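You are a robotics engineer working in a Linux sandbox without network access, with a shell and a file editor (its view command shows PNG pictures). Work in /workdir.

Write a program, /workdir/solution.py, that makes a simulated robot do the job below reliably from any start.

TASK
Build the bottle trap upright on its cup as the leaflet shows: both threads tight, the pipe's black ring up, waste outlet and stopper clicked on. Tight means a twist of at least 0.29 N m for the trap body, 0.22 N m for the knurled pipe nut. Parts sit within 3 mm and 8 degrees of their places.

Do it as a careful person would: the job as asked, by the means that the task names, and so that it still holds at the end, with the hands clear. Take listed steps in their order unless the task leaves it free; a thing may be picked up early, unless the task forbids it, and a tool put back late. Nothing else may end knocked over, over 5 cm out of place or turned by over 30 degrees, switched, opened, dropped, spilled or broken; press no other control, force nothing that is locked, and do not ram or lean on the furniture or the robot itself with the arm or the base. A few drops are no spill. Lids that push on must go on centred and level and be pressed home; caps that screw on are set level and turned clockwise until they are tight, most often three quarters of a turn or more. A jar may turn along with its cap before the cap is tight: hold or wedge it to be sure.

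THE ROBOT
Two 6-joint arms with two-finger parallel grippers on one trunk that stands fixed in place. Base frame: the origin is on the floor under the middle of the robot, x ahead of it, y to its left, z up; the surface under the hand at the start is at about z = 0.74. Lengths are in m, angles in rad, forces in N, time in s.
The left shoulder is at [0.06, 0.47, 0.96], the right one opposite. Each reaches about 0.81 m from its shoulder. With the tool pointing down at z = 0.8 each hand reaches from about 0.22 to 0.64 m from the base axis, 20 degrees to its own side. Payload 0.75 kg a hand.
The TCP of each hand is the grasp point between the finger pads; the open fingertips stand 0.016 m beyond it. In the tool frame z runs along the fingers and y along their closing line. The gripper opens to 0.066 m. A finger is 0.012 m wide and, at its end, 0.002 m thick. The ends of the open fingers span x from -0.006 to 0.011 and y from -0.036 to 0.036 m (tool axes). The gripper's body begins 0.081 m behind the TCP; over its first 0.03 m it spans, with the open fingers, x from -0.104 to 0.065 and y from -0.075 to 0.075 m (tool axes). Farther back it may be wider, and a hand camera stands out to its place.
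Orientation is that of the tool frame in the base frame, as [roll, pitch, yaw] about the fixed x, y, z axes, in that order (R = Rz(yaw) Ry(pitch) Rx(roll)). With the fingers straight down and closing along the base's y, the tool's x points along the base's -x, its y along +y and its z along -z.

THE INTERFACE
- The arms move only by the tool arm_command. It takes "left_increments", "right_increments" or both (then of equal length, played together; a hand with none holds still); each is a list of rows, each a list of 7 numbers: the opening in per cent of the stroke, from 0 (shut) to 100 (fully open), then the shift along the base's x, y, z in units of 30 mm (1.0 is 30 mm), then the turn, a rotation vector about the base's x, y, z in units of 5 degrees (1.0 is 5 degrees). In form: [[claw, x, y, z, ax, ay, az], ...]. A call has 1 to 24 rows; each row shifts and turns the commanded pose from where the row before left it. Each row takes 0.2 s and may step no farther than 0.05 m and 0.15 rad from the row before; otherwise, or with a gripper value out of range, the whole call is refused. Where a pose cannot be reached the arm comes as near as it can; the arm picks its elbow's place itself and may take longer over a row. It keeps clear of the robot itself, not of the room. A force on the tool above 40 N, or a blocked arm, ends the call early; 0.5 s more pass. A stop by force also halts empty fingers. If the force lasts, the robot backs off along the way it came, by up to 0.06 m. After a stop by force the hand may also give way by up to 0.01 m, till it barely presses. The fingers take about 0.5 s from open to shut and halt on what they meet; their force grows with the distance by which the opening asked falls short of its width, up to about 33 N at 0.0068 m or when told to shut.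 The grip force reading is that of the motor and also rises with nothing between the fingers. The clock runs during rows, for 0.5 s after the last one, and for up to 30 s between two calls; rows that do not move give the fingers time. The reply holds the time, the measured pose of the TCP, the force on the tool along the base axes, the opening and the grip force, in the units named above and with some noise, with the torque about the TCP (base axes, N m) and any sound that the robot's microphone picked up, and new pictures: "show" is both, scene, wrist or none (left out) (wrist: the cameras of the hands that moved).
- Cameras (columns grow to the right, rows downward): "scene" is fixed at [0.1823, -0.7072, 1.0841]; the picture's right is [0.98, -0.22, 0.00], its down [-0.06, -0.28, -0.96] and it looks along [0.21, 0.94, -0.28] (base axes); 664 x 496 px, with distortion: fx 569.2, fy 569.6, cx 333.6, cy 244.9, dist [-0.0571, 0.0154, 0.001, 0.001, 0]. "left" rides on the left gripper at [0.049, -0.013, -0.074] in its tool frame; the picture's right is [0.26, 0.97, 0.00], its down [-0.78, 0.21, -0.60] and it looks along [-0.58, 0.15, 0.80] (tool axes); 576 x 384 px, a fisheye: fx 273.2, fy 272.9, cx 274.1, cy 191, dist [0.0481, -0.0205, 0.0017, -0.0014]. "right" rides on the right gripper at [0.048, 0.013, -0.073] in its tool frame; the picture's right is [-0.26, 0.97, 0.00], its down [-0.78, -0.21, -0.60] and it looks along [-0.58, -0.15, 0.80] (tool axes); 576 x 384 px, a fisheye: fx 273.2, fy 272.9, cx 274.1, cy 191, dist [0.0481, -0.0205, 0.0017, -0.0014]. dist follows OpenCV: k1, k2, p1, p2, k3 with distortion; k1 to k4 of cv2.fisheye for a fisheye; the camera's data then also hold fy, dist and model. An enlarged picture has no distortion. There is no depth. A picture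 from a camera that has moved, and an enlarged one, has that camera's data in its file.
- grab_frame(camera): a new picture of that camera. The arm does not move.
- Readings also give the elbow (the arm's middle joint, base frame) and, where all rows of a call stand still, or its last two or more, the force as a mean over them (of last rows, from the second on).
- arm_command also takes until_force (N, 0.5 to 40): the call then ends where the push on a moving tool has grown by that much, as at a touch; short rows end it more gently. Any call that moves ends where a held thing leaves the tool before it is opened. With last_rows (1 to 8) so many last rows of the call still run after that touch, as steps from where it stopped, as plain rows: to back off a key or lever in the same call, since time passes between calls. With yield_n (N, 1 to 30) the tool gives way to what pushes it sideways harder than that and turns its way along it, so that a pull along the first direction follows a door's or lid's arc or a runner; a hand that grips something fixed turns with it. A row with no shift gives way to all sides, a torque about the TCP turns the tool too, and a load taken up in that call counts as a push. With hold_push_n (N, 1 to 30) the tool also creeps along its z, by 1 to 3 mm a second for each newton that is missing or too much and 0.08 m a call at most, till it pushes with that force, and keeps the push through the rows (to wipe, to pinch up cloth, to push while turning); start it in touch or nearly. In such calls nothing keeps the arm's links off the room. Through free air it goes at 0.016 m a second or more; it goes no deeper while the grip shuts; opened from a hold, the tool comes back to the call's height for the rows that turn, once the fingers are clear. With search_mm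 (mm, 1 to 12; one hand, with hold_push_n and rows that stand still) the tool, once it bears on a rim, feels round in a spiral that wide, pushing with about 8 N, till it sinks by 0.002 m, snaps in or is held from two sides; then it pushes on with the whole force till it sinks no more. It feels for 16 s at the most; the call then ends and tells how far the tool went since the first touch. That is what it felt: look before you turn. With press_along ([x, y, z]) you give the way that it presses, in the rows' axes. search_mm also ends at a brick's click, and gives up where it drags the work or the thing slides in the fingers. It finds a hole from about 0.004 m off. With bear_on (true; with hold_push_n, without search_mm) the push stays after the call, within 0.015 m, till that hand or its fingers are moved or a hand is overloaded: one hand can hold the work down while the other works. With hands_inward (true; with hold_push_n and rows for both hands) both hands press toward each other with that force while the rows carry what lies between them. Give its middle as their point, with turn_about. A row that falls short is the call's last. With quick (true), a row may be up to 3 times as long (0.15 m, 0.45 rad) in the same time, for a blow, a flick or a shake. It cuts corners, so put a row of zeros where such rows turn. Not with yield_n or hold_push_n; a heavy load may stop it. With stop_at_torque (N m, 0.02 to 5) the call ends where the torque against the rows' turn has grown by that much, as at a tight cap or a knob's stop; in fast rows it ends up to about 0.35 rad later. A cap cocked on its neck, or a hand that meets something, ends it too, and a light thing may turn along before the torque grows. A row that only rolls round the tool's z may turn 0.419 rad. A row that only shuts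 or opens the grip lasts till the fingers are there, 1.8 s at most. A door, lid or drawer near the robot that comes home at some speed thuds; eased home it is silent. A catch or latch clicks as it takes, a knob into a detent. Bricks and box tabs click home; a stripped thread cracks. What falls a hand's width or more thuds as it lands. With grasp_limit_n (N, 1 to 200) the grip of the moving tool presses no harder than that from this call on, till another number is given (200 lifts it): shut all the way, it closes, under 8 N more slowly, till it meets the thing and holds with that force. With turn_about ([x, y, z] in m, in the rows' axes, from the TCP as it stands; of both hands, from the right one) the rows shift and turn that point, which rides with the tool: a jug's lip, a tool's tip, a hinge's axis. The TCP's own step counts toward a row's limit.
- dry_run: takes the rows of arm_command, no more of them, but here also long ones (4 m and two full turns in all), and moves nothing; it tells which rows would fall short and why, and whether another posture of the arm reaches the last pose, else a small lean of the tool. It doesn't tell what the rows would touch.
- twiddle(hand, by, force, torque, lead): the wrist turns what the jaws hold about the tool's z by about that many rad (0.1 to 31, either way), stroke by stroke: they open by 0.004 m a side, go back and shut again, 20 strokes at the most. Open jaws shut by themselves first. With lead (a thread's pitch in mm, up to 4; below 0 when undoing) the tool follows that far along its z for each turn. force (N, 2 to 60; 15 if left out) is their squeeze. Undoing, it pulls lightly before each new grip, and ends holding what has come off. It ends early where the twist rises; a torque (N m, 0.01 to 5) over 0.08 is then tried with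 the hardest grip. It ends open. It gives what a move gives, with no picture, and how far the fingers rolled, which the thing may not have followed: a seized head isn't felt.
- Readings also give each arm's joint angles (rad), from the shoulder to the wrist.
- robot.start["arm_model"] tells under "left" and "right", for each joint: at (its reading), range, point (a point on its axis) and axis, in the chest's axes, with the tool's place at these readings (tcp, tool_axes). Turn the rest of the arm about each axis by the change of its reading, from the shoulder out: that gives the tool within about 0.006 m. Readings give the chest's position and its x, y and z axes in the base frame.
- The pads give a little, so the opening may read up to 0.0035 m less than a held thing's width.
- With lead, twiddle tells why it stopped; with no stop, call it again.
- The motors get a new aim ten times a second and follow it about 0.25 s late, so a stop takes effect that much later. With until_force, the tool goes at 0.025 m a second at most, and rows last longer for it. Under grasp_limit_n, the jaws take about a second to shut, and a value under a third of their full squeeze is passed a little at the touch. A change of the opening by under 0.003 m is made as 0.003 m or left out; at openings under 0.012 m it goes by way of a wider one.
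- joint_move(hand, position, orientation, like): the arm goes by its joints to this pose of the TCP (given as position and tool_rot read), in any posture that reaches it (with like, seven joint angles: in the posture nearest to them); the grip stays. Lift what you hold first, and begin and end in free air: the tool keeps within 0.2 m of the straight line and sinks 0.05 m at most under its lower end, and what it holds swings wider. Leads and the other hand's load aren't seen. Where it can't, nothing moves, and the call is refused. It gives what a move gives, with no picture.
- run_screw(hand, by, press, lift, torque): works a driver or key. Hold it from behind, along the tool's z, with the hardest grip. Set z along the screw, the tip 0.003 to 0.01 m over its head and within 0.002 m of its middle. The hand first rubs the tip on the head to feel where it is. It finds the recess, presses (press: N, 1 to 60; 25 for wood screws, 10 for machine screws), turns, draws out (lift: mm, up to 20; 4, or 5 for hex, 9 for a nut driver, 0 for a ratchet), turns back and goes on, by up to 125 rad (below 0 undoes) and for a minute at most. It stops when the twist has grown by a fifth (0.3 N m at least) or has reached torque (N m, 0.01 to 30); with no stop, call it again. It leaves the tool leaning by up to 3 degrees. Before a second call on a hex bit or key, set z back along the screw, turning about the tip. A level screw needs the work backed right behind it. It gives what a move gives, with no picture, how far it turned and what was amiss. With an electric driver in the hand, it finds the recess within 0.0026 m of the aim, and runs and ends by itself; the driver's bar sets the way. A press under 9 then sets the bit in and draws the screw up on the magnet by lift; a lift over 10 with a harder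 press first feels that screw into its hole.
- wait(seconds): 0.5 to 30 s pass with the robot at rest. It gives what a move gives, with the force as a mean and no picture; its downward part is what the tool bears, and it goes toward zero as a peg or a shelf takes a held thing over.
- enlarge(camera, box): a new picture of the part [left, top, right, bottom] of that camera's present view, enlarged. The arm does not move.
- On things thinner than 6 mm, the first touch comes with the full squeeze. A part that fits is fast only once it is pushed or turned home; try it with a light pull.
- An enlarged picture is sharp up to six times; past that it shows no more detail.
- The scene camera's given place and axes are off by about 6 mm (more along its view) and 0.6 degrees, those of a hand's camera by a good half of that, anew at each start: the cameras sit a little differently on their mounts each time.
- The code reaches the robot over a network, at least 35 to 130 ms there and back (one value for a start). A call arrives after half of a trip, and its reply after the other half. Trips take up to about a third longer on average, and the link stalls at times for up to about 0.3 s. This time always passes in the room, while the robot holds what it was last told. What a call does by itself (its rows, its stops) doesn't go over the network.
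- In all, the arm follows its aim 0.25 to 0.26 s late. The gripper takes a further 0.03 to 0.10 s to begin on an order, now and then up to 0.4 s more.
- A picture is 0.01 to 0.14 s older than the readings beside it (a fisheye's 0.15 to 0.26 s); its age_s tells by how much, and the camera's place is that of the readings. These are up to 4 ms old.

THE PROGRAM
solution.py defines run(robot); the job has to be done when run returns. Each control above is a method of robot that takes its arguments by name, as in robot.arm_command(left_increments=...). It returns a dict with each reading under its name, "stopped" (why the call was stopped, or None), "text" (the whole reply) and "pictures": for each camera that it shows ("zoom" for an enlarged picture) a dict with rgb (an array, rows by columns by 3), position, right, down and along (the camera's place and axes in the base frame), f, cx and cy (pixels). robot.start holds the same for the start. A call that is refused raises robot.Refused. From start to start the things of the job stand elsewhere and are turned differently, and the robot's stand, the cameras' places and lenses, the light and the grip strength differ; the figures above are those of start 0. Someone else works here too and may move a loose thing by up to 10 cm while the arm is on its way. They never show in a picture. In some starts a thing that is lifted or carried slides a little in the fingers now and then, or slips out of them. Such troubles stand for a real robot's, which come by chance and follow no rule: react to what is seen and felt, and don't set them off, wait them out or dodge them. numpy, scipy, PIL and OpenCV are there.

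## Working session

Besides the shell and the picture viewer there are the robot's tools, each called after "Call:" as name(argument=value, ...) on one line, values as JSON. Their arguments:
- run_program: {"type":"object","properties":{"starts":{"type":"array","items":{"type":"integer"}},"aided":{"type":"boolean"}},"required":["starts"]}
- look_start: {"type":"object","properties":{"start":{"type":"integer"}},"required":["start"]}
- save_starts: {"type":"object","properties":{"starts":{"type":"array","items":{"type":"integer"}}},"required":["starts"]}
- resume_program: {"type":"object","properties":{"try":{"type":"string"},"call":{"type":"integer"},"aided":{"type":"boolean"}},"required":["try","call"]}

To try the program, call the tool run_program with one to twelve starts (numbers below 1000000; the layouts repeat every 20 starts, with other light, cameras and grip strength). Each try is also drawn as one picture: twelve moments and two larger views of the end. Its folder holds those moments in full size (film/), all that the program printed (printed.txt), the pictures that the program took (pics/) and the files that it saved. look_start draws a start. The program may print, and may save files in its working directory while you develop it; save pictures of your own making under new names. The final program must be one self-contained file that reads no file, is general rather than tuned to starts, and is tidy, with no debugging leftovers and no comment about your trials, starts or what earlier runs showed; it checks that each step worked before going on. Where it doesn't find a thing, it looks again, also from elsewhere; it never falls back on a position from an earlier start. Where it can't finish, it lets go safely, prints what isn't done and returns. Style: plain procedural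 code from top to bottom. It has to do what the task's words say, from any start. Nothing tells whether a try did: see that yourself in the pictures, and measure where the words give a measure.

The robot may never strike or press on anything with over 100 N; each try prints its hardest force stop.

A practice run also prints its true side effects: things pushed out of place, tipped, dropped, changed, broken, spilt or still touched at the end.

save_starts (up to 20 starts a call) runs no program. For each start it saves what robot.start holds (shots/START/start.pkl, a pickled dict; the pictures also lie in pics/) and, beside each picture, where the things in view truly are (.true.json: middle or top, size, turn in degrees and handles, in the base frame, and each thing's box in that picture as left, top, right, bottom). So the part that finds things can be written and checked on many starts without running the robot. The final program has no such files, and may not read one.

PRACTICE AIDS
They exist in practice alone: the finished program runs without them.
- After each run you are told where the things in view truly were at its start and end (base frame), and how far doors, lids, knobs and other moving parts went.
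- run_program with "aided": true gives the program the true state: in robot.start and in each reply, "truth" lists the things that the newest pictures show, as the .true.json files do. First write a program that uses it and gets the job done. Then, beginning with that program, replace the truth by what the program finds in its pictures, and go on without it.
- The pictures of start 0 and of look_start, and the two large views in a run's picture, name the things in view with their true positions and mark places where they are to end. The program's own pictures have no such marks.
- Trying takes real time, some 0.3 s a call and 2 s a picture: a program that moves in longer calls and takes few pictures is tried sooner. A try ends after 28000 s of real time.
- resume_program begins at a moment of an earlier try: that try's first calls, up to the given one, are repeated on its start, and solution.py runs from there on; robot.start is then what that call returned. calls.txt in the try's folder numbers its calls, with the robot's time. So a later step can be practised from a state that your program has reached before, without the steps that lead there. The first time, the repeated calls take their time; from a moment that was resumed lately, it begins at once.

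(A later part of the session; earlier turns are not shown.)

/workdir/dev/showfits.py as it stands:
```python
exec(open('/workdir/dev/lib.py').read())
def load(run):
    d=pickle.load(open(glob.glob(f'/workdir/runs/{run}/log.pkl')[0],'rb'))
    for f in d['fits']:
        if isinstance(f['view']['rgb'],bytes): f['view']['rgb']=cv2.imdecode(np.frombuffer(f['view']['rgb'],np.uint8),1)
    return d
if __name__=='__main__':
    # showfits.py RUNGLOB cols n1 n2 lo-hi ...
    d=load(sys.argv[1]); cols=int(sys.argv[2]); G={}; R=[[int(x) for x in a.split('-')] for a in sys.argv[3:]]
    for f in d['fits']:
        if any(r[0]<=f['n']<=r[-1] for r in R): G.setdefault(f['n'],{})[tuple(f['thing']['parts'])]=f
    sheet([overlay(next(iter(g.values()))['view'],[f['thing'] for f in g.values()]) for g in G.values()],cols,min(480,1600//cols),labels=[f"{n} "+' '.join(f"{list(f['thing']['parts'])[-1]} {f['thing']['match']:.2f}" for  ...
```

```bash
cd /workdir; grep -n "add('seal'\|> add" runs/028_start0/trace.txt | head; awk '/> add\(seal/{f=1} f' runs/028_start0/trace.txt | cut -c1-220 | head -120
```

```text
107:  62 > add(seal) t=71.9 real=116
  62 > add(seal) t=71.9 real=116
  62   > find_trap(right, 0.0600) t=71.9 real=116
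  62     > watch(right, 0.0600) t=71.9 real=116
  63       right -> [246.6 -74.8 849.4] rows 8 err [ 0.1  3.6 -0.2] q [ 63.  13. 123.   4.  12.   4.] F [1.5, 4.3, -1.2]
  64     fit cup base [319.4  73.7 739.2] moved [-0.2 -1.3 -0.4] axis [-0.1  0. ] m 0.85 [cup [324.  71. 740.] yaw -81.0 tilt 0 @64]
  64   > take(seal) t=74.7 real=119
  64     > approach(seal, {}, [   -0.     0. -1000.]) t=74.7 real=119
  65       left -> [349.1 304.4 881.4] rows 10 err [-2.9 -2.8 -0. ] q [ 28.   6. 119.   5.  54.  -2.] F [-3.4, 1.4, -0.2]
  66       fit seal base [335.5 286.5 754.1] moved [-1.3 -0.4  0.6] axis [ 1.2 -0.5] m 0.86 [seal [343. 283. 753.] yaw -103.0 tilt 0 @66]
  67       left -> [353.  304.9 814.5] rows 5 err [ 2.  -1.9  2.5] q [ 28.  15. 122.   3.  41.  -1.] F [1.6, -0.5, 1.6]
  68       fit seal base [335.7 286.1 753.2] moved [-0.  -0.4 -0.7] axis [0.4 0.2] m 0.85 [seal [343. 283. 753.] yaw -103.0 tilt 0 @68]
  69       left -> [350.5 306.8 769.8] rows 8 err [-0.6  0.4 -1.4] q [ 28.  22. 124.   4.  33.  -1.] F [-0.3, 0.1, 1.7]
  69     < approach True
  70     grip 0.0 left tcp=[351.1 306.5 769.8] lag=[ -1.  11.   3.   5.   3. -11.] F=[-1.6, 0.2, -1.2] M=[-0.01, -0.12, -0.06] gap=0.0036 grip=33.1
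  71     fit seal base [335.6 287.  753.3] moved [-0.2  1.   0.1] axis [-0.1  0.3] m 0.82 [seal [342. 284. 753.] yaw -105.0 tilt 0 @71]
  72     left -> [351.  306.5 794.4] rows 4 err [-0.4  1.1 -0.4] q [ 28.  17. 124.   3.  37.  -1.] F [0.3, 1.2, -2.8]
  73     fit seal base [335.5 287.1 777.9] moved [ 0.1 -0.   0.1] axis [-0.5  0.1] m 0.82 [seal [342. 284. 777.] yaw -106.0 tilt 0 @73]
  73   > set_on(seal) t=86.2 real=133
  74     left -> [343.   83.2 834.2] rows 18 err [ 1.2 -1.9 -1.6] q [53. 34. 84.  4. 61. -1.] F [-3.3, 4.1, 0.0]
  74     > gauge({seal}, {cup}, (left, right), 0.0120, 0.0200) t=90.8 real=137
  75       fit seal base [320.9  71.7 817.8] moved [ 0.  -0.2 -0.1] axis [-0.7  0.1] m 0.82 [seal [327.  68. 817.] yaw -129.0 tilt 0 @75]
  75       fit cup base [318.4  74.4 740. ] moved [-1.2  0.6  0.7] axis [ 0.1 -0. ] m 0.73 [cup [324.  71. 740.] yaw -81.0 tilt 0 @75]
  76       fit seal base [321.1  68.5 816.9] moved [ 0.3 -3.3 -0.9] axis [ 0.3 -0.4] m 0.88 [seal [327.  68. 817.] yaw -129.0 tilt 0 @76]
  76       fit cup base [319.8  73.8 739.4] moved [ 0.1 -0.  -0. ] axis [-0. -0.] m 0.85 [cup [324.  71. 740.] yaw -81.0 tilt 0 @76]
  76     < gauge ([ 2.6 -3.2 76.9], {seal})
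  77     left -> [339.2  87.8 820.6] rows 4 err [-1.3  1.2 -1.5] q [53. 34. 86.  4. 58. -1.] F [1.3, -1.0, 1.6]
  78     left -> [340.5  87.9 820.8] rows 2 err [-0.   1.4 -1.3] q [52. 35. 86.  4. 59. -1.] F [-3.2, 5.3, 0.1]
  79     left -> [340.7  86.5 822.7] rows 2 err [ 0.2 -0.1  0.6] q [53. 35. 85.  4. 60. -1.] F [-1.1, 2.4, -1.7]
  79     > gauge({seal}, {cup}, (left, right), 0.0050, 0.0200) t=95.2 real=144
  80       fit seal base [318.6  74.8 806.8] moved [0.1 0.1 0.4] axis [-0.7 -0.6] m 0.80 [seal [324.  71. 805.] yaw -129.0 tilt 1 @80]
  80       fit cup base [318.6  74.3 740.1] moved [-1.1  0.5  0.7] axis [ 0.1 -0. ] m 0.79 [cup [324.  71. 740.] yaw -81.0 tilt 0 @80]
  81       fit seal base [318.5  71.5 806. ] moved [-0.1 -3.3 -0.4] axis [ 0.9 -0.7] m 0.89 [seal [324.  71. 805.] yaw -129.0 tilt 1 @81]
  81       fit cup base [320.   74.3 739.4] moved [0.4 0.5 0.1] axis [-0.1 -0.1] m 0.83 [cup [324.  71. 740.] yaw -81.0 tilt 0 @81]
  81     < gauge ([ 0.2 -0.  65.6], {seal})
  82     left -> [339.3  88.2 816.8] rows 6 err [-1.3  1.2  0.6] q [52. 35. 86.  5. 58. -1.] F [-0.1, 0.4, 2.1]
  82     > gauge({seal}, {cup}, (left, right), 0.0050, 0.0200) t=97.7 real=149
  83       fit seal base [317.1  76.  801. ] moved [-0.  -0.1 -0.4] axis [0.7 0.5] m 0.83 [seal [323.  72. 799.] yaw -128.0 tilt 2 @83]
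  83       fit cup base [318.1  74.  739.9] moved [-1.5  0.2  0.6] axis [0.1 0.1] m 0.77 [cup [324.  71. 740.] yaw -81.0 tilt 0 @83]
  84       fit seal base [317.4  73.2 800.5] moved [ 0.2 -2.9 -0.9] axis [ 1.8 -0.2] m 0.87 [seal [323.  72. 799.] yaw -128.0 tilt 2 @84]
  84       fit cup base [320.3  74.7 739.3] moved [ 0.7  0.9 -0.1] axis [-0.2 -0.2] m 0.80 [cup [324.  71. 740.] yaw -81.0 tilt 0 @84]
  84     < gauge ([-1.1  1.3 60.2], {seal})
  85     left -> [340.1  87.7 822.2] rows 3 err [-0.5  1.  -0.2] q [52. 35. 85.  4. 60. -1.] F [-0.6, -0.6, -3.6]
  86     left -> [341.9  86.6 823.1] rows 2 err [1.2 0.  0.7] q [52. 35. 85.  4. 60. -1.] F [-2.9, 4.4, 0.2]
  87     left -> [340.5  87.6 821.7] rows 2 err [-0.1  1.1 -0.7] q [52. 35. 85.  4. 60. -1.] F [4.8, -5.2, -2.3]
  87     > gauge({seal}, {cup}, (left, right), 0.0050, 0.0200) t=101.8 real=156
  88       fit seal base [318.3  76.  805.6] moved [ 0.  0. -0.] axis [ 0.2 -0.1] m 0.82 [seal [324.  72. 804.] yaw -129.0 tilt 1 @88]
  88       fit cup base [318.3  74.2 740.2] moved [-1.3  0.4  0.8] axis [0.1 0.1] m 0.78 [cup [324.  71. 740.] yaw -81.0 tilt 0 @88]
  89       fit seal base [318.4  73.2 804.8] moved [ 0.1 -2.7 -0.8] axis [ 1.2 -0.9] m 0.90 [seal [324.  72. 804.] yaw -129.0 tilt 1 @89]
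  89       fit cup base [320.   74.5 739.3] moved [ 0.4  0.7 -0.1] axis [-0.1 -0. ] m 0.83 [cup [324.  71. 740.] yaw -81.0 tilt 0 @89]
  89     < gauge ([-0.   1.2 64.6], {seal})
  90     left -> [341.6  86.4 818.8] rows 6 err [1.  0.  2.2] q [52. 35. 85.  4. 59. -1.] F [0.3, -1.0, 1.1]
  90     > gauge({seal}, {cup}, (left, right), 0.0050, 0.0200) t=104.3 real=160
  91       fit seal base [319.5  74.7 802.6] moved [ 0.  -0.   0.1] axis [-0.8  0.2] m 0.81 [seal [325.  71. 801.] yaw -129.0 tilt 1 @91]
  91       fit cup base [318.3  74.3 739.9] moved [-1.3  0.5  0.5] axis [0.1 0. ] m 0.79 [cup [324.  71. 740.] yaw -81.0 tilt 0 @91]
  92       fit seal base [319.5  71.9 802.3] moved [ 0.  -2.8 -0.2] axis [ 0.7 -0.5] m 0.88 [seal [325.  71. 801.] yaw -129.0 tilt 1 @92]
  92       fit cup base [320.2  74.9 739.5] moved [0.6 1.1 0.1] axis [-0.2 -0.1] m 0.83 [cup [324.  71. 740.] yaw -81.0 tilt 0 @92]
  92     < gauge ([ 1.1 -0.1 61.8], {seal})
  93     left -> [339.9  87.1 822.1] rows 2 err [-0.7  0.6  0.3] q [52. 35. 85.  4. 60. -1.] F [-1.6, 1.7, -0.7]
  94     left -> [340.8  85.2 821.8] rows 2 err [ 0.3 -1.3  0. ] q [52. 35. 85.  5. 60. -1.] F [-3.4, 5.6, 1.2]
  95     left -> [340.8  86.  822. ] rows 2 err [ 0.3 -0.6  0.2] q [52. 35. 85.  5. 60. -1.] F [0.8, -0.9, -0.2]
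  95     > gauge({seal}, {cup}, (left, right), 0.0050, 0.0200) t=108.2 real=167
  96       fit seal base [318.6  74.3 806.4] moved [-0.   0.1  0.3] axis [-0.5 -0.6] m 0.81 [seal [324.  70. 804.] yaw -128.0 tilt 2 @96]
  96       fit cup base [318.4  74.3 739.9] moved [-1.2  0.5  0.5] axis [ 0. -0.] m 0.77 [cup [324.  71. 740.] yaw -81.0 tilt 0 @96]
  97       fit seal base [318.7  71.3 805.7] moved [ 0.1 -2.9 -0.4] axis [ 1.4 -0.7] m 0.90 [seal [324.  70. 804.] yaw -128.0 tilt 2 @97]
  97       fit cup base [320.1  74.4 739.5] moved [0.5 0.6 0.2] axis [-0.2 -0. ] m 0.84 [cup [324.  71. 740.] yaw -81.0 tilt 0 @97]
  97     < gauge ([ 0.3 -0.7 65.3], {seal})
  98     left -> [339.2  86.4 816.3] rows 6 err [-1.3 -0.7  0.4] q [52. 35. 85.  6. 59. -1.] F [-0.3, 0.8, 6.9]
  98     > gauge({seal}, {cup}, (left, right), 0.0050, 0.0200) t=110.7 real=172
  99       fit seal base [317.   74.1 800.7] moved [-0.  -0.1 -0.4] axis [1.  0.7] m 0.86 [seal [323.  70. 798.] yaw -128.0 tilt 2 @99]
  99       fit cup base [318.2  74.2 740.2] moved [-1.4  0.3  0.8] axis [0.3 0.1] m 0.79 [cup [324.  71. 740.] yaw -81.0 tilt 0 @99]
 100       fit seal base [317.2  71.1 800.3] moved [ 0.2 -3.1 -0.8] axis [2.  0.1] m 0.84 [seal [323.  70. 798.] yaw -128.0 tilt 2 @100]
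 100       fit cup base [320.5  74.9 739.4] moved [0.9 1.1 0.1] axis [-0.2 -0.3] m 0.79 [cup [324.  71. 740.] yaw -81.0 tilt 0 @100]
 100     < gauge ([-1.5 -0.7 59.7], {seal})
 101     left -> [340.3  86.7 822.2] rows 3 err [-0.3  0.1 -0.1] q [52. 35. 85.  5. 59. -1.] F [1.2, -0.8, -2.4]
 101     > gauge({seal}, {cup}, (left, right), 0.0050, 0.0200) t=112.5 real=176
 102       fit seal base [318.   74.9 806.3] moved [0.  0.  0.1] axis [0.1 0.2] m 0.81 [seal [324.  71. 804.] yaw -129.0 tilt 1 @102]
 102       fit cup base [318.4  74.1 740.3] moved [-1.2  0.3  0.9] axis [0.  0.1] m 0.78 [cup [324.  71. 740.] yaw -81.0 tilt 0 @102]
 103       fit seal base [318.2  71.9 805.7] moved [ 0.2 -3.  -0.6] axis [ 1.3 -0.5] m 0.89 [seal [324.  71. 804.] yaw -129.0 tilt 1 @103]
 103       fit cup base [320.1  74.2 739.5] moved [0.5 0.4 0.2] axis [-0.2 -0. ] m 0.83 [cup [324.  71. 740.] yaw -81.0 tilt 0 @103]
 103     < gauge ([-0.3  0.3 65.2], {seal})
 104     left -> [341.4  86.2 816.2] rows 6 err [ 0.8 -0.1 -0.4] q [52. 36. 85.  4. 59. -1.] F [0.3, -0.7, 6.4]
 104     > gauge({seal}, {cup}, (left, right), 0.0050, 0.0200) t=114.9 real=181
 105       fit seal base [319.1  74.6 800.2] moved [ 0. -0.  0.] axis [-0.3  0.1] m 0.85 [seal [325.  71. 798.] yaw -129.0 tilt 1 @105]
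 105       fit cup base [318.4  74.1 740. ] moved [-1.2  0.2  0.7] axis [0.1 0.2] m 0.77 [cup [324.  71. 740.] yaw -81.0 tilt 0 @105]
 106       fit seal base [319.2  71.5 799.7] moved [ 0.1 -3.1 -0.5] axis [ 1.1 -0.6] m 0.86 [seal [325.  71. 798.] yaw -129.0 tilt 1 @106]
 106       fit cup base [320.4  74.7 739.4] moved [0.8 0.9 0. ] axis [-0.3 -0.3] m 0.80 [cup [324.  71. 740.] yaw -81.0 tilt 0 @106]
 106     < gauge ([ 0.7 -0.2 59.3], {seal})
 107     grip 0.016 left tcp=[341.3  86.7 816.3] lag=[-1. 18.  8.  1.  0.  0.] F=[-1.3, 1.0, -0.9] M=[-0.06, -0.08, -0.04] gap=0.0156 grip=0.1
 108     left -> [342.1  87.7 864.8] rows 5 err [-0.4  1.6 -1.5] q [52. 31. 83.  4. 66. -1.] F [-0.5, -0.5, -2.9]
 108   > seated(seal) t=118.7 real=186
 108     > watch(left, 0.0600) t=118.7 real=186
 109       left -> [250.4 181.2 852. ] rows 10 err [ 2.  -1.3  2.6] q [ 55.  -0. 142.   5.   4.  -3.] F [2.2, -3.5, -1.8]
 109     > inspect(seal, (left, right), 0.0446, 0.0120) t=121.5 real=188
 109       > gauge({seal}, {cup}, (left, right), 0.0120, 0.1000) t=121.5 real=188
 110         fit seal base [309.9  69.2 780.9] moved [-9.6 -4.6 -3.1] axis [-0.1 -0.8] m 0.50 [seal [321.  70. 776.] yaw -120.0 tilt 34 @110]
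 110         fit cup base [310.6  67.  739.1] moved [-9.  -6.8 -0.3] axis [-0.1 -0. ] m 0.75 [cup [315.  64. 740.] yaw -71.0 tilt 0 @110]
 111         fit seal base [314.4  74.  776.3] moved [-5.2  0.2 -7.7] axis [0.9 0.1] m 0.78 [seal [321.  70. 776.] yaw -120.0 tilt 34 @111]
 111         fit cup base [311.6  67.4 739.7] moved [-8.  -6.4  0.3] axis [-0.2 -0.3] m 0.74 [cup [315.  64. 740.] yaw -71.0 tilt 0 @111]
 111       < gauge (None, None)
 111     < inspect (None, None)
 111     > inspect(seal, (left, right), 0.0600, 0.0120) t=121.5 real=190
 111       > gauge({seal}, {cup}, (left, right), 0.0120, 0.1000) t=121.5 real=190
 112         fit seal base [314.7  68.1 792.7] moved [-4.8 -5.7 -6.7] axis [-0.2  0. ] m 0.48 [seal [321.  70. 776.] yaw -120.0 tilt 34 @112]
 112         fit cup base [310.6  67.1 739.3] moved [-9.  -6.7 -0.1] axis [-0.1 -0. ] m 0.71 [cup [315.  64. 740.] yaw -71.0 tilt 0 @112]
 113         fit seal base [320.2  77.  787.5] moved [  0.7   3.2 -11.8] axis [ 1. -1.] m 0.58 [seal [321.  70. 776.] yaw -120.0 tilt 34 @113]
 113         fit cup base [311.6  67.5 739.6] moved [-8.  -6.3  0.3] axis [-0.2 -0.4] m 0.73 [cup [315.  64. 740.] yaw -71.0 tilt 0 @113]
 113       < gauge ([ 3.9  1.6 51.7], None)
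 113     < inspect ([ 3.9  1.6 51.7], None)
 113   < seated False
 113   > find_trap(right, 0.0600) t=121.5 real=192
 113     > watch(right, 0.0600) t=121.5 real=192
 114     fit cup base [311.2  66.7 739.9] moved [-8.4 -7.1  0.6] axis [-0.1 -0.1] m 0.74 [cup [315.  64. 740.] yaw -71.0 tilt 0 @114]
 114     fit body base [311.2  67.2 725.2] moved [ -0.    0.4 -14.7] axis [-0.4 -2.8] m 0.42 [body [513.  310.2 745. ] yaw -103.0 tilt 0 @114]
 114     fit nut base [306.2  57.8 765.6] moved [-5.  -9.  25.7] axis [0.8 2. ] m 0.46 [nut [ 320. -126.  745.] yaw -78.0 tilt 0 @114]
 114   > take(seal) t=121.5 real=195
 114     > approach(seal, {}, [   -0.     0. -1000.]) t=121.5 real=195
 115       left -> [346.3  89.1 916.4] rows 10 err [ 0.7  1.3 -2.6] q [52. 27. 79.  2. 72. -0.] F [-3.6, 5.4, -0.5]
 116       fit seal base [311.8  73.9 801. ] moved [-11.7  -1.4  10. ] axis [-3.  -2.2] m 0.46 [seal [321.  70. 776.] yaw -120.0 tilt 34 @116]
 116       > find_again(left, seal, {}, [323.5  75.4 791. ]) t=126.5 real=199
 117         left -> [ 226.7  217.2 1020.2] rows 12 err [-2.3  0.5  0.2] q [ 56. -22. 122.   3.  59.  -1.] F [1.9, -3.2, 1.9]
```

View /workdir/start0/pics/000_scene.png

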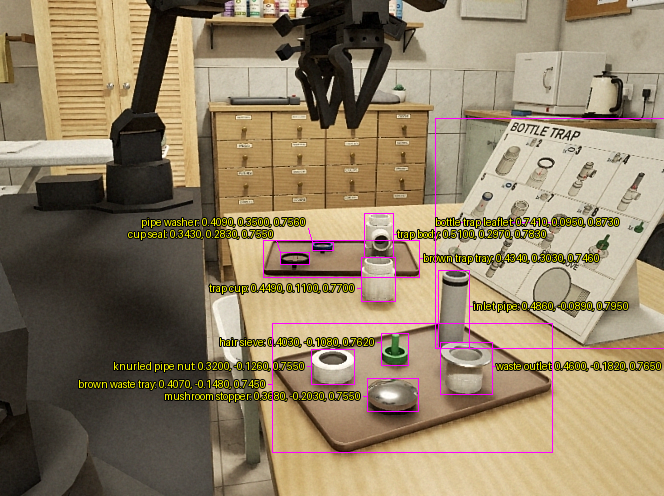

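```bash
cd /workdir; python3 dev/showfits.py 028_start0 4 105-106 110-111; cat runs/028_start0/calls.txt | sed -n 104,112p | cut -c1-250
```

```text
104 114.9 s arm_command
105 115.0 s enlarge
106 115.2 s enlarge
107 116.9 s arm_command
108 118.7 s arm_command
109 121.5 s arm_command
110 121.5 s enlarge
111 121.8 s enlarge
112 122.1 s enlarge
```

View /workdir/view/a.png

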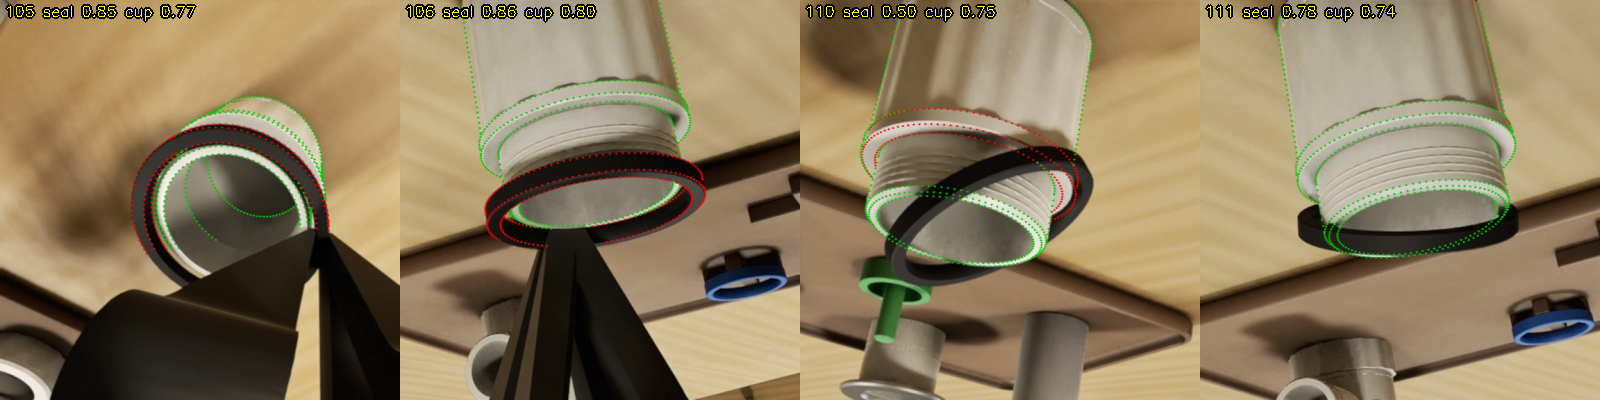

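```bash
cd /workdir; for k in 1 5 13; do echo == $k; awk '/> add\(seal/{f=1} f' runs/028_start$k/trace.txt | grep -E "^ *[0-9]+ > |< gauge|grip 0|turns_left |twist|STOP|EXC|TEXT" | cut -c1-170 | grep -v "> turns_left" | head -60; done
```

```text
== 1
  69 > add(seal) t=83.8 real=135
  77     grip 0.0 left tcp=[302.  443.6 771.4] lag=[-0. 10.  5. -2.  9.  4.] F=[-2.0, 0.9, -0.4] M=[-0.05, -0.12, -0.01] gap=0.0032 grip=32.9
  83     < gauge ([ 2.3  0.2 76.5], {seal})
  86     < gauge ([-1.  -0.4 64.1], {seal})
  89     < gauge ([-0.9  0.9 60.1], {seal})
  93     < gauge ([-0.6 -0.6 65.8], {seal})
  96     < gauge ([-0.  -0.6 59.7], {seal})
  97     grip 0.016 left tcp=[381.4 213.3 818.4] lag=[-2. 16.  8. -2.  4.  0.] F=[-1.3, 0.7, -0.9] M=[-0.03, -0.11, 0.03] gap=0.0162 grip=0.1
 101       < gauge ([-0.5  0.1 44.9], {seal})
 102 > add(body) t=121.3 real=189
 115     grip 0.0 left tcp=[461.2 472.  826.8] lag=[-0. 16.  3.  1.  4. -2.] F=[1.6, 0.4, 0.7] M=[0.0, 0.11, 0.03] gap=0.0389 grip=32.6
 121     < gauge ([ 3.9  0.3 78.4], {body})
 124     < gauge ([-2.8  3.2 61.4], {body})
 127     < gauge ([ 1.8 -4.1 67.9], {body})
 132     < gauge ([ 0.8 -1.  66. ], {body})
 135     < gauge ([-0.8  3.4 53.4], {body})
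 138     < gauge ([ 0.6 -0.2 59.4], {body})
 141     < gauge ([ 1.1 -0.6 55.7], {body})
 142     grip 0.066 left tcp=[361. 196. 883.] lag=[-1. 15.  9. -1.  4.  4.] F=[-1.9, 1.4, -1.3] M=[-0.06, -0.08, 0.0] gap=0.0658 grip=0.1
 146       < gauge ([ 0.7  0.4 54.6], {body})
 147 > screw(body) t=178.5 real=272
 149         < gauge ([-0.8 -2.7 56.4], {body})
 149     < turns_left 20.0086
 149     > twist(body, 5.8000, 14) t=178.5 real=275
 157         grip 0.0 left tcp=[361.7 194.  878.8] lag=[-0. 12. 10.  1.  4. -2.] F=[0.7, -1.4, 0.6] M=[0.08, 0.06, 0.02] gap=0.0394 grip=32.4
 161       grip 0.066 left tcp=[361.1 195.7 873. ] lag=[-1. 21.  7.  1.  7. -4.] F=[-1.9, 1.3, -1.5] M=[-0.11, -0.06, 0.0] gap=0.0661 grip=0.0
 163         < gauge ([-0.7 -0.9 53.3], {body})
 163     < turns_left 10.5005
 163     > twist(body, 5.8000, 14) t=213.8 real=311
 171         grip 0.0 left tcp=[359.3 195.4 877.5] lag=[-1. 10. 11.  0.  4. -5.] F=[2.2, -0.5, 0.1] M=[0.04, 0.04, 0.0] gap=0.0391 grip=33.4
 175       grip 0.066 left tcp=[358.  197.2 873.7] lag=[ 0. 15.  8.  0.  9. -2.] F=[-0.8, 0.6, -1.2] M=[-0.04, -0.05, 0.02] gap=0.0661 grip=0.0
 177         < gauge ([-1.1 -0.3 50.5], {body})
 177     < turns_left 1.7057
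 177     > twist(body, 2.9057, 14) t=251.3 real=349
 184         grip 0.0 left tcp=[357.3 196.3 874.9] lag=[-0. 11. 10. -0.  8. -1.] F=[0.4, 0.1, 0.5] M=[0.02, 0.12, 0.01] gap=0.0389 grip=33.0
 187       grip 0.066 left tcp=[353.9 200.3 867.9] lag=[ 0. 21. 15.  0.  3. -1.] F=[2.0, -1.7, -1.8] M=[0.03, 0.09, 0.0] gap=0.0658 grip=0.1
 189         < gauge ([-0.6 -1.2 50.8], {body})
 189     < turns_left 2.5797
 189     > twist(body, 3.7797, 14) t=282.2 real=380
 195         grip 0.0 left tcp=[357.3 196.7 873.9] lag=[ 1.  9. 11. -0.  2. -1.] F=[0.2, -1.1, 0.3] M=[0.14, 0.1, 0.01] gap=0.0397 grip=33.6
 198       grip 0.066 left tcp=[354.6 199.2 866.5] lag=[ 1. 18. 17. -1.  5.  3.] F=[0.4, 0.0, -3.2] M=[0.01, -0.06, -0.06] gap=0.0658 grip=0.1
 200         < gauge ([-0.4 -1.2 49.7], {body})
 200     < turns_left -0.8503
 201       EXC error("OpenCV(4.12.0) /io/opencv/modules/imgproc/src/imgwarp.cpp:1821: error: (-215:Assertion failed) ((map1.type() == CV_32FC2 || map1.type() == CV_16SC2)
 201     EXC error("OpenCV(4.12.0) /io/opencv/modules/imgproc/src/imgwarp.cpp:1821: error: (-215:Assertion failed) ((map1.type() == CV_32FC2 || map1.type() == CV_16SC2) &
 201   EXC error("OpenCV(4.12.0) /io/opencv/modules/imgproc/src/imgwarp.cpp:1821: error: (-215:Assertion failed) ((map1.type() == CV_32FC2 || map1.type() == CV_16SC2) && 
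== 5
  58 > add(seal) t=66.5 real=110
  66     grip 0.0 left tcp=[302.2 223.7 772.2] lag=[ 2. 13.  7.  2.  0. -2.] F=[-0.9, 1.8, -0.4] M=[-0.11, -0.03, 0.04] gap=0.0032 grip=33.0
  72     < gauge ([ 0.7  1.2 77.3], {seal})
  75     < gauge ([ 0.2 -0.2 65.1], {seal})
  78     < gauge ([-0.2  0.3 59.1], {seal})
  79     grip 0.016 left tcp=[339.3  87.1 817. ] lag=[ 1. 20.  9. -1. -4.  4.] F=[2.0, -2.7, -0.4] M=[0.01, -0.01, -0.04] gap=0.0162 grip=0.1
  83       < gauge ([-0.2 -0.4 44.9], {seal})
  84 > add(body) t=95.3 real=150
  92     grip 0.0 left tcp=[436.4 276.2 828.8] lag=[ 1. 19.  7. -1.  1.  5.] F=[-0.2, -0.1, -0.4] M=[0.02, 0.11, 0.04] gap=0.0387 grip=33.2
  98     < gauge ([ 0.6  0.7 78. ], {body})
 103     < gauge ([ 0.1  0.5 63.2], {body})
 106     < gauge ([ 0.4  0.9 54. ], {body})
 107     grip 0.066 left tcp=[314.8  76.3 877.9] lag=[-1. 21. 12.  4.  2. -2.] F=[-0.4, 0.2, -2.1] M=[-0.09, -0.07, 0.02] gap=0.0658 grip=0.0
 111       < gauge ([ 0.6  0.  54.3], {body})
 112 > screw(body) t=129.6 real=197
 114         < gauge ([-0.7 -1.5 54.9], {body})
 114     < turns_left 15.3093
 114     > twist(body, 5.8000, 14) t=129.6 real=201
 121         grip 0.0 left tcp=[316.5  73.3 877.5] lag=[ 1. 16.  4.  1.  1. -0.] F=[2.2, -3.7, 2.7] M=[0.16, 0.17, -0.01] gap=0.0398 grip=33.2
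 125       grip 0.066 left tcp=[315.1  75.4 869. ] lag=[ 2. 27.  9. -2. -0.  3.] F=[3.2, -3.5, -1.0] M=[0.01, 0.12, -0.01] gap=0.0659 grip=0.0
 127         < gauge ([-0.7 -0.8 52.7], {body})
 127     < turns_left 8.4192
 127     > twist(body, 5.8000, 14) t=161.2 real=233
 134         grip 0.0 left tcp=[314.8  73.3 878.3] lag=[ 3. 15.  6. -1.  1. -3.] F=[1.4, -1.8, 0.4] M=[0.18, 0.13, -0.04] gap=0.0398 grip=33.0
 138       grip 0.066 left tcp=[311.4  77.7 866.6] lag=[ 3. 28. 17. -0.  3. -3.] F=[-0.2, -0.1, -3.0] M=[-0.09, 0.02, 0.0] gap=0.0658 grip=0.0
 140         < gauge ([-0.5 -0.9 51. ], {body})
 140     < turns_left 3.0741
 140     > twist(body, 4.2741, 14) t=196.9 real=269
 148         grip 0.0 left tcp=[314.4  72.5 875.1] lag=[ 2. 16.  5. -3.  0. -3.] F=[2.5, -1.9, 2.1] M=[0.13, 0.14, -0.02] gap=0.0394 grip=33.2
 151       grip 0.066 left tcp=[314.2  76.4 863.9] lag=[ 3. 36.  5.  0.  3. -3.] F=[-0.2, -0.5, -2.7] M=[-0.11, -0.01, 0.02] gap=0.0659 grip=0.1
 153         < gauge ([-0.4 -1.2 49.8], {body})
 153     < turns_left -0.5161
 154       EXC error("OpenCV(4.12.0) /io/opencv/modules/imgproc/src/imgwarp.cpp:1821: error: (-215:Assertion failed) ((map1.type() == CV_32FC2 || map1.type() == CV_16SC2)
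 154     EXC error("OpenCV(4.12.0) /io/opencv/modules/imgproc/src/imgwarp.cpp:1821: error: (-215:Assertion failed) ((map1.type() == CV_32FC2 || map1.type() == CV_16SC2) &
 154   EXC error("OpenCV(4.12.0) /io/opencv/modules/imgproc/src/imgwarp.cpp:1821: error: (-215:Assertion failed) ((map1.type() == CV_32FC2 || map1.type() == CV_16SC2) && 
== 13
  81 > add(seal) t=106.0 real=154
  90     grip 0.0 left tcp=[432.9 318.2 772.1] lag=[-13.   1. -14.   9.  33. -47.] F=[-2.0, 1.0, 0.5] M=[-0.06, -0.13, -0.05] gap=0.0032 grip=33.3
  96     < gauge ([-0.7  1.3 74.8], {seal})
 101     < gauge ([-0.9  0.8 64.9], {seal})
 104     < gauge ([ 0.1  0.1 58.8], {seal})
 105     grip 0.016 left tcp=[356.2  89.1 817.1] lag=[-11.   9.  -4.   5.  24. -39.] F=[1.4, -1.9, -0.9] M=[0.01, 0.02, -0.03] gap=0.0164 grip=0.1
 109       < gauge ([-0.   0.3 44.9], {seal})
 110 > add(body) t=140.9 real=200
 120     grip 0.0 left tcp=[572.3 372.9 826.1] lag=[ -9.  14. -27.   6.  32. -34.] F=[1.9, -1.3, 2.3] M=[0.03, 0.09, 0.0] gap=0.0396 grip=33.2
 127     < gauge ([ 1.6  0.1 72.8], {body})
 132     < gauge ([ 0.9  1.7 65. ], {body})
 137     < gauge ([-0.4  1.1 65.6], {body})
 140     < gauge ([ 0.3  0.1 54.5], {body})
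 141     grip 0.066 left tcp=[331.7  81.8 877.1] lag=[-13.   9.  -3.   6.  19. -41.] F=[-0.9, -0.2, -0.2] M=[-0.07, -0.07, -0.01] gap=0.066 grip=0.2
 145       < gauge ([ 0.5  0.9 54.1], {body})
 146 > screw(body) t=187.6 real=262
 148         < gauge ([-0.7 -1.5 55. ], {body})
 148     < turns_left 15.6410
 148     > twist(body, 5.8000, 14) t=187.6 real=265
 156         grip 0.0 left tcp=[333.9  75.4 878.4] lag=[ -4.  -5.  -2.  -5.  22. -34.] F=[-0.4, 0.9, -0.4] M=[0.04, 0.05, 0.02] gap=0.004 grip=33.2
 156         EXC RuntimeError('the body is not between the fingers') 
 156       EXC RuntimeError('the body is not between the fingers') 
 156     EXC RuntimeError('the body is not between the fingers') 
 157     grip 0.066 left tcp=[329.1  75.5 872.6] lag=[ -9. -10.  -2.  -7.  17. -31.] F=[0.8, -1.1, 2.2] M=[0.11, 0.02, -0.03] gap=0.066 grip=0.1
 159     grip 0.066 right tcp=[257.6 -77.3 844.5] lag=[ -2.  14.   8. -12.   6.  10.] F=[-0.8, -1.7, -0.8] M=[0.13, -0.03, 0.0] gap=0.066 grip=0.1
 163         < gauge ([-1.  -3.  55.9], {body})
 163     < turns_left 18.5509
 163     > twist(body, 5.8000, 14) t=216.7 real=301
 170         grip 0.0 left tcp=[350.1  79.7 875.2] lag=[ -7.   7.  -8.  -7.  23. -31.] F=[1.0, -2.0, 0.4] M=[0.1, 0.04, 0.02] gap=0.004 grip=32.8
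 170         EXC RuntimeError('the body is not between the fingers') 
 170       EXC RuntimeError('the body is not between the fingers') 
 170     EXC RuntimeError('the body is not between the fingers') 
 171     grip 0.066 left tcp=[350.2  79.5 875. ] lag=[ -9.   8.  -9.  -8.  24. -37.] F=[1.3, -2.3, 0.2] M=[0.12, 0.0, 0.0] gap=0.0656 grip=0.2
 173     grip 0.066 right tcp=[259.  -75.8 854.7] lag=[ -2.  13.   4. -23.   6.  23.] F=[1.3, 1.8, -0.1] M=[-0.13, 0.08, -0.06] gap=0.066 grip=0.0
 177         < gauge ([-1.4 -1.7 55.3], {body})
 177     < turns_left 16.5303
 177     > twist(body, 5.8000, 14) t=235.1 real=329
 183         grip 0.0 left tcp=[370.9  85.3 879.9] lag=[ -9.  12.  -6.  -6.  22. -36.] F=[-0.1, -0.7, 0.1] M=[-0.11, -0.05, -0.02] gap=0.0396 grip=32.9
 187       grip 0.066 left tcp=[367.1  87.8 870.5] lag=[-10.  25.  -6.  -5.  29. -36.] F=[1.0, -1.6, -2.3] M=[0.05, -0.02, -0.01] gap=0.0656 grip=0.0
 189         < gauge ([-1.3 -1.5 53.8], {body})
 189     < turns_left 11.9034
 189     > twist(body, 5.8000, 14) t=258.8 real=357
 198         grip 0.0 left tcp=[370.2  84.5 878.4] lag=[ -8.   8.  -2.  -7.  19. -30.] F=[2.1, -3.3, 0.6] M=[0.14, 0.02, -0.03] gap=0.0396 grip=32.7
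 202       grip 0.066 left tcp=[365.7  88.2 865.6] lag=[ -9.  27.  -1.  -5.  28. -35.] F=[1.3, -1.3, -3.0] M=[-0.03, -0.09, -0.03] gap=0.066 grip=0.2
 204         < gauge ([-1.3 -1.1 51.6], {body})
 204     < turns_left 5.0401
 204     > twist(body, 5.8000, 14) t=297.2 real=396
 212         grip 0.0 left tcp=[366.8  85.8 875.9] lag=[ -8.   5.   8.  -9.  18. -31.] F=[-0.8, 1.5, -0.2] M=[-0.07, -0.1, -0.03] gap=0.0396 grip=33.0
 216       grip 0.066 left tcp=[364.2  86.7 867.8] lag=[ -8.  21.  -1.  -7.  28. -28.] F=[0.0, -0.3, -2.0] M=[-0.09, -0.06, -0.05] gap=0.0656 grip=0.0
 218         < gauge ([-1.  -1.2 50. ], {body})
 218     < turns_left -0.0014
 219       EXC error("OpenCV(4.12.0) /io/opencv/modules/imgproc/src/imgwarp.cpp:1821: error: (-215:Assertion failed) ((map1.type() == CV_32FC2 || map1.type() == CV_16SC2)
 219     EXC error("OpenCV(4.12.0) /io/opencv/modules/imgproc/src/imgwarp.cpp:1821: error: (-215:Assertion failed) ((map1.type() == CV_32FC2 || map1.type() == CV_16SC2) &
 219   EXC error("OpenCV(4.12.0) /io/opencv/modules/imgproc/src/imgwarp.cpp:1821: error: (-215:Assertion failed) ((map1.type() == CV_32FC2 || map1.type() == CV_16SC2) && 
```

```bash
cd /workdir; awk '$1>=146 && $1<=184' runs/028_start13/trace.txt | cut -c1-200; 
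```

```text
 146   fit cup+body base [335.1  79.4 741.8] moved [-1.7  4.1  1.7] axis [-0.6  0.5] m 0.65 [cup [326.  80. 740.] yaw -87.0 tilt 0 @146]
 146 CHECKPOINT screw_body 146
 146 > screw(body) t=187.6 real=262
 146   > find_trap(right, 0.0500) t=187.6 real=262
 146     > watch(right, 0.0500) t=187.6 real=262
 147     fit cup+body base [334.   73.3 742.2] moved [-1.  -6.2  0.6] axis [-0.4 -0.7] m 0.66 [cup [326.  80. 740.] yaw -87.0 tilt 0 @147]
 147   > run_down(body) t=187.6 real=264
 147     > turns_left(body) t=187.6 real=264
 147       > inspect(body, (right), 0.0541, 0.0070) t=187.6 real=264
 147         > gauge({body}, {cup+seal}, (right), 0.0070, 0.1000) t=187.6 real=264
 148           fit body base [333.3  72.1 795.6] moved [-0.2 -0.6 -0.3] axis [-0.   0.5] m 0.59 [body [326.2  78.9 796. ] yaw -133.0 tilt 0 @148]
 148           fit cup+seal base [335.6  76.8 739.6] moved [ 1.7  3.5 -2.2] axis [-0.2 -0.6] m 0.72 [cup [326.  80. 740.] yaw -87.0 tilt 0 @148]
 148         < gauge ([-0.7 -1.5 55. ], {body})
 148       < inspect ([-0.7 -1.5 55. ], {body})
 148     < turns_left 15.6410
 148     > twist(body, 5.8000, 14) t=187.6 real=265
 148       > grip_top(body, -2.9000) t=187.6 real=265
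 150         left -> [335.7  70.7 887.1] rows 41 err [ 1.8 -2.6 -5.6] q [ 57.  30.  80.  -5.  72. 164.] F [-2.9, 3.3, 6.6]
 151         fit cup+body base [340.5  76.  736.1] moved [ 6.7  2.7 -5.6] axis [-0.2 -0.5] m 0.31 [cup [330.  79. 739.] yaw -87.0 tilt 7 @151]
 152         left -> [343.4  70.7 886.3] rows 3 err [ 9.6 -2.6  8. ] q [ 56.  30.  80.  -4.  71. 164.] F [2.2, -2.1, 17.7]
 153         left -> [341.9  76.  886.6] rows 4 err [8.1 2.7 8.4] q [ 55.  30.  81.  -3.  71. 164.] F [3.1, -1.6, 20.4]
 154         left -> [341.4  76.5 886.7] rows 4 err [7.6 3.2 8.5] q [ 55.  29.  81.  -3.  71. 164.] F [3.0, 0.2, 27.4]
 155         left -> [341.8  75.8 886.7] rows 4 err [7.9 2.5 8.4] q [ 55.  29.  81.  -3.  71. 165.] F [4.4, 0.5, 30.0]
 156         grip 0.0 left tcp=[333.9  75.4 878.4] lag=[ -4.  -5.  -2.  -5.  22. -34.] F=[-0.4, 0.9, -0.4] M=[0.04, 0.05, 0.02] gap=0.004 grip=33.2
 156         EXC RuntimeError('the body is not between the fingers') 
 156       EXC RuntimeError('the body is not between the fingers') 
 156     EXC RuntimeError('the body is not between the fingers') 
 156   > recover(left) t=208.1 real=290
 157     grip 0.066 left tcp=[329.1  75.5 872.6] lag=[ -9. -10.  -2.  -7.  17. -31.] F=[0.8, -1.1, 2.2] M=[0.11, 0.02, -0.03] gap=0.066 grip=0.1
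 158     left -> [326.7  71.9 912.4] rows 5 err [ -2.9  -3.4 -10.3] q [ 56.  29.  77.  -2.  79. 166.] F [0.8, -0.2, -2.9]
 158   > recover(right) t=211.6 real=295
 159     grip 0.066 right tcp=[257.6 -77.3 844.5] lag=[ -2.  14.   8. -12.   6.  10.] F=[-0.8, -1.7, -0.8] M=[0.13, -0.03, 0.0] gap=0.066 grip=0.1
 160     right -> [245.1 -99.7 886.9] rows 5 err [-0.9  0.4 -0.6] q [ 65.   5. 126.  -3.  18.   0.] F [1.4, 4.3, -2.1]
 160   > find_trap(right, 0.0500) t=215.1 real=297
 160     > watch(right, 0.0500) t=215.1 real=297
 161       right -> [257.3 -77.7 853.5] rows 4 err [-0.   0.8  1.8] q [ 65.  13. 123.  -4.  12.   0.] F [-1.2, -2.4, 0.5]
 162     fit cup+body base [350.   80.4 741.1] moved [16.2  7.1 -0.7] axis [-0.2 -0.8] m 0.62 [cup [342.  86. 740.] yaw -81.0 tilt 0 @162]
 162   > run_down(body) t=216.7 real=300
 162     > turns_left(body) t=216.7 real=300
 162       > inspect(body, (right), 0.0550, 0.0070) t=216.7 real=300
 162         > gauge({body}, {cup+seal}, (right), 0.0070, 0.1000) t=216.7 real=300
 163           fit body base [348.5  76.8 795.6] moved [-1.2 -2.7 -0.2] axis [0.3 0.8] m 0.59 [body [341.3  84.6 796. ] yaw -128.0 tilt 0 @163]
 163           fit cup+seal base [353.8  85.1 737.2] moved [ 3.9  4.9 -3.6] axis [-0.8  0.5] m 0.59 [cup [342.  86. 740.] yaw -81.0 tilt 0 @163]
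 163         < gauge ([-1.  -3.  55.9], {body})
 163       < inspect ([-1.  -3.  55.9], {body})
 163     < turns_left 18.5509
 163     > twist(body, 5.8000, 14) t=216.7 real=301
 163       > grip_top(body, -2.9000) t=216.7 real=301
 164         left -> [344.8  86.  876.9] rows 3 err [ -5.1   5.8 -15.9] q [ 54.  31.  80.  -4.  74. 162.] F [0.8, -1.0, 1.9]
 165         fit cup+body base [355.5  82.9 736. ] moved [ 5.6  2.6 -4.9] axis [-0.5 -1. ] m 0.28 [cup [346.  88. 739.] yaw -81.0 tilt 9 @165]
 166         left -> [342.7  78.9 873.6] rows 3 err [-7.2 -1.4 -4.6] q [ 54.  31.  81.  -1.  71. 162.] F [4.0, -5.3, -1.1]
 167         left -> [350.3  78.7 880.5] rows 3 err [ 0.4 -1.5  2.2] q [ 54.  31.  79.  -3.  72. 163.] F [-1.0, -0.5, -1.6]
 168         left -> [346.6  79.8 876.7] rows 2 err [-3.3 -0.4 -1.5] q [ 54.  31.  81.  -2.  71. 163.] F [4.4, -6.2, -0.6]
 169         left -> [350.7  80.4 875.2] rows 2 err [ 0.8  0.2 -3. ] q [ 54.  32.  80.  -3.  72. 163.] F [-3.3, 5.3, 0.2]
 170         grip 0.0 left tcp=[350.1  79.7 875.2] lag=[ -7.   7.  -8.  -7.  23. -31.] F=[1.0, -2.0, 0.4] M=[0.1, 0.04, 0.02] gap=0.004 grip=32.8
 170         EXC RuntimeError('the body is not between the fingers') 
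 170       EXC RuntimeError('the body is not between the fingers') 
 170     EXC RuntimeError('the body is not between the fingers') 
 170   > recover(left) t=226.6 real=317
 171     grip 0.066 left tcp=[350.2  79.5 875. ] lag=[ -9.   8.  -9.  -8.  24. -37.] F=[1.3, -2.3, 0.2] M=[0.12, 0.0, 0.0] gap=0.0656 grip=0.2
 172     left -> [350.5  78.5 925.9] rows 5 err [ 0.5 -0.8  0.9] q [ 54.  29.  75.  -3.  80. 163.] F [0.3, -0.6, -3.1]
 172   > recover(right) t=230.0 real=322
 173     grip 0.066 right tcp=[259.  -75.8 854.7] lag=[ -2.  13.   4. -23.   6.  23.] F=[1.3, 1.8, -0.1] M=[-0.13, 0.08, -0.06] gap=0.066 grip=0.0
 174     right -> [245.3 -98.8 895.8] rows 5 err [-1.6  0.3 -1.3] q [ 65.   4. 126.  -3.  18.  -0.] F [2.2, 4.2, -2.2]
 174   > find_trap(right, 0.0500) t=233.5 real=324
 174     > watch(right, 0.0500) t=233.5 real=324
 175       right -> [269.5 -70.9 850.8] rows 4 err [-1.1 -0.7 -0. ] q [ 64.  15. 120.  -4.  13.   1.] F [-1.0, -3.9, 0.9]
 176     fit cup+body base [372.9  85.  740. ] moved [23.   4.8 -0.9] axis [-0.2 -0.6] m 0.62 [cup [362.  90. 740.] yaw -90.0 tilt 0 @176]
 176   > run_down(body) t=235.1 real=327
 176     > turns_left(body) t=235.1 real=327
 176       > inspect(body, (right), 0.0559, 0.0070) t=235.1 real=327
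 176         > gauge({body}, {cup+seal}, (right), 0.0070, 0.1000) t=235.1 real=327
 177           fit body base [368.   80.7 795.5] moved [-4.6 -3.6 -0.4] axis [0.3 0.8] m 0.58 [body [360.9  89.2 796. ] yaw -137.0 tilt 0 @177]
 177           fit cup+seal base [371.5  86.8 738.5] moved [-1.3  2.  -1.4] axis [ 0.8 -0.3] m 0.62 [cup [362.  90. 740.] yaw -90.0 tilt 0 @177]
 177         < gauge ([-1.4 -1.7 55.3], {body})
 177       < inspect ([-1.4 -1.7 55.3], {body})
 177     < turns_left 16.5303
 177     > twist(body, 5.8000, 14) t=235.1 real=329
 177       > grip_top(body, -2.9000) t=235.1 real=329
 178         left -> [371.1  85.5 885.6] rows 4 err [-1.6  0.7 -5.6] q [ 51.  33.  76.  -2.  75. 162.] F [0.4, -0.5, 2.3]
 179         fit cup+body base [370.1  86.1 742.7] moved [-2.6  1.3  2.8] axis [ 0.1 -0.6] m 0.63 [cup [362.  90. 740.] yaw -90.0 tilt 0 @179]
 180         left -> [371.   85.7 877.2] rows 3 err [ 0.5  0.8 -2.3] q [ 52.  33.  77.  -3.  73. 162.] F [0.5, -1.7, 1.5]
 181         left -> [369.8  84.2 882.3] rows 2 err [-0.7 -0.7  2.8] q [ 52.  32.  77.  -3.  73. 162.] F [3.6, -4.6, -0.8]
 182         left -> [371.   85.4 880. ] rows 2 err [0.5 0.5 0.4] q [ 52.  33.  77.  -3.  73. 163.] F [-1.5, 2.2, 0.8]
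 183         grip 0.0 left tcp=[370.9  85.3 879.9] lag=[ -9.  12.  -6.  -6.  22. -36.] F=[-0.1, -0.7, 0.1] M=[-0.11, -0.05, -0.02] gap=0.0396 grip=32.9
 183       < grip_top array
```

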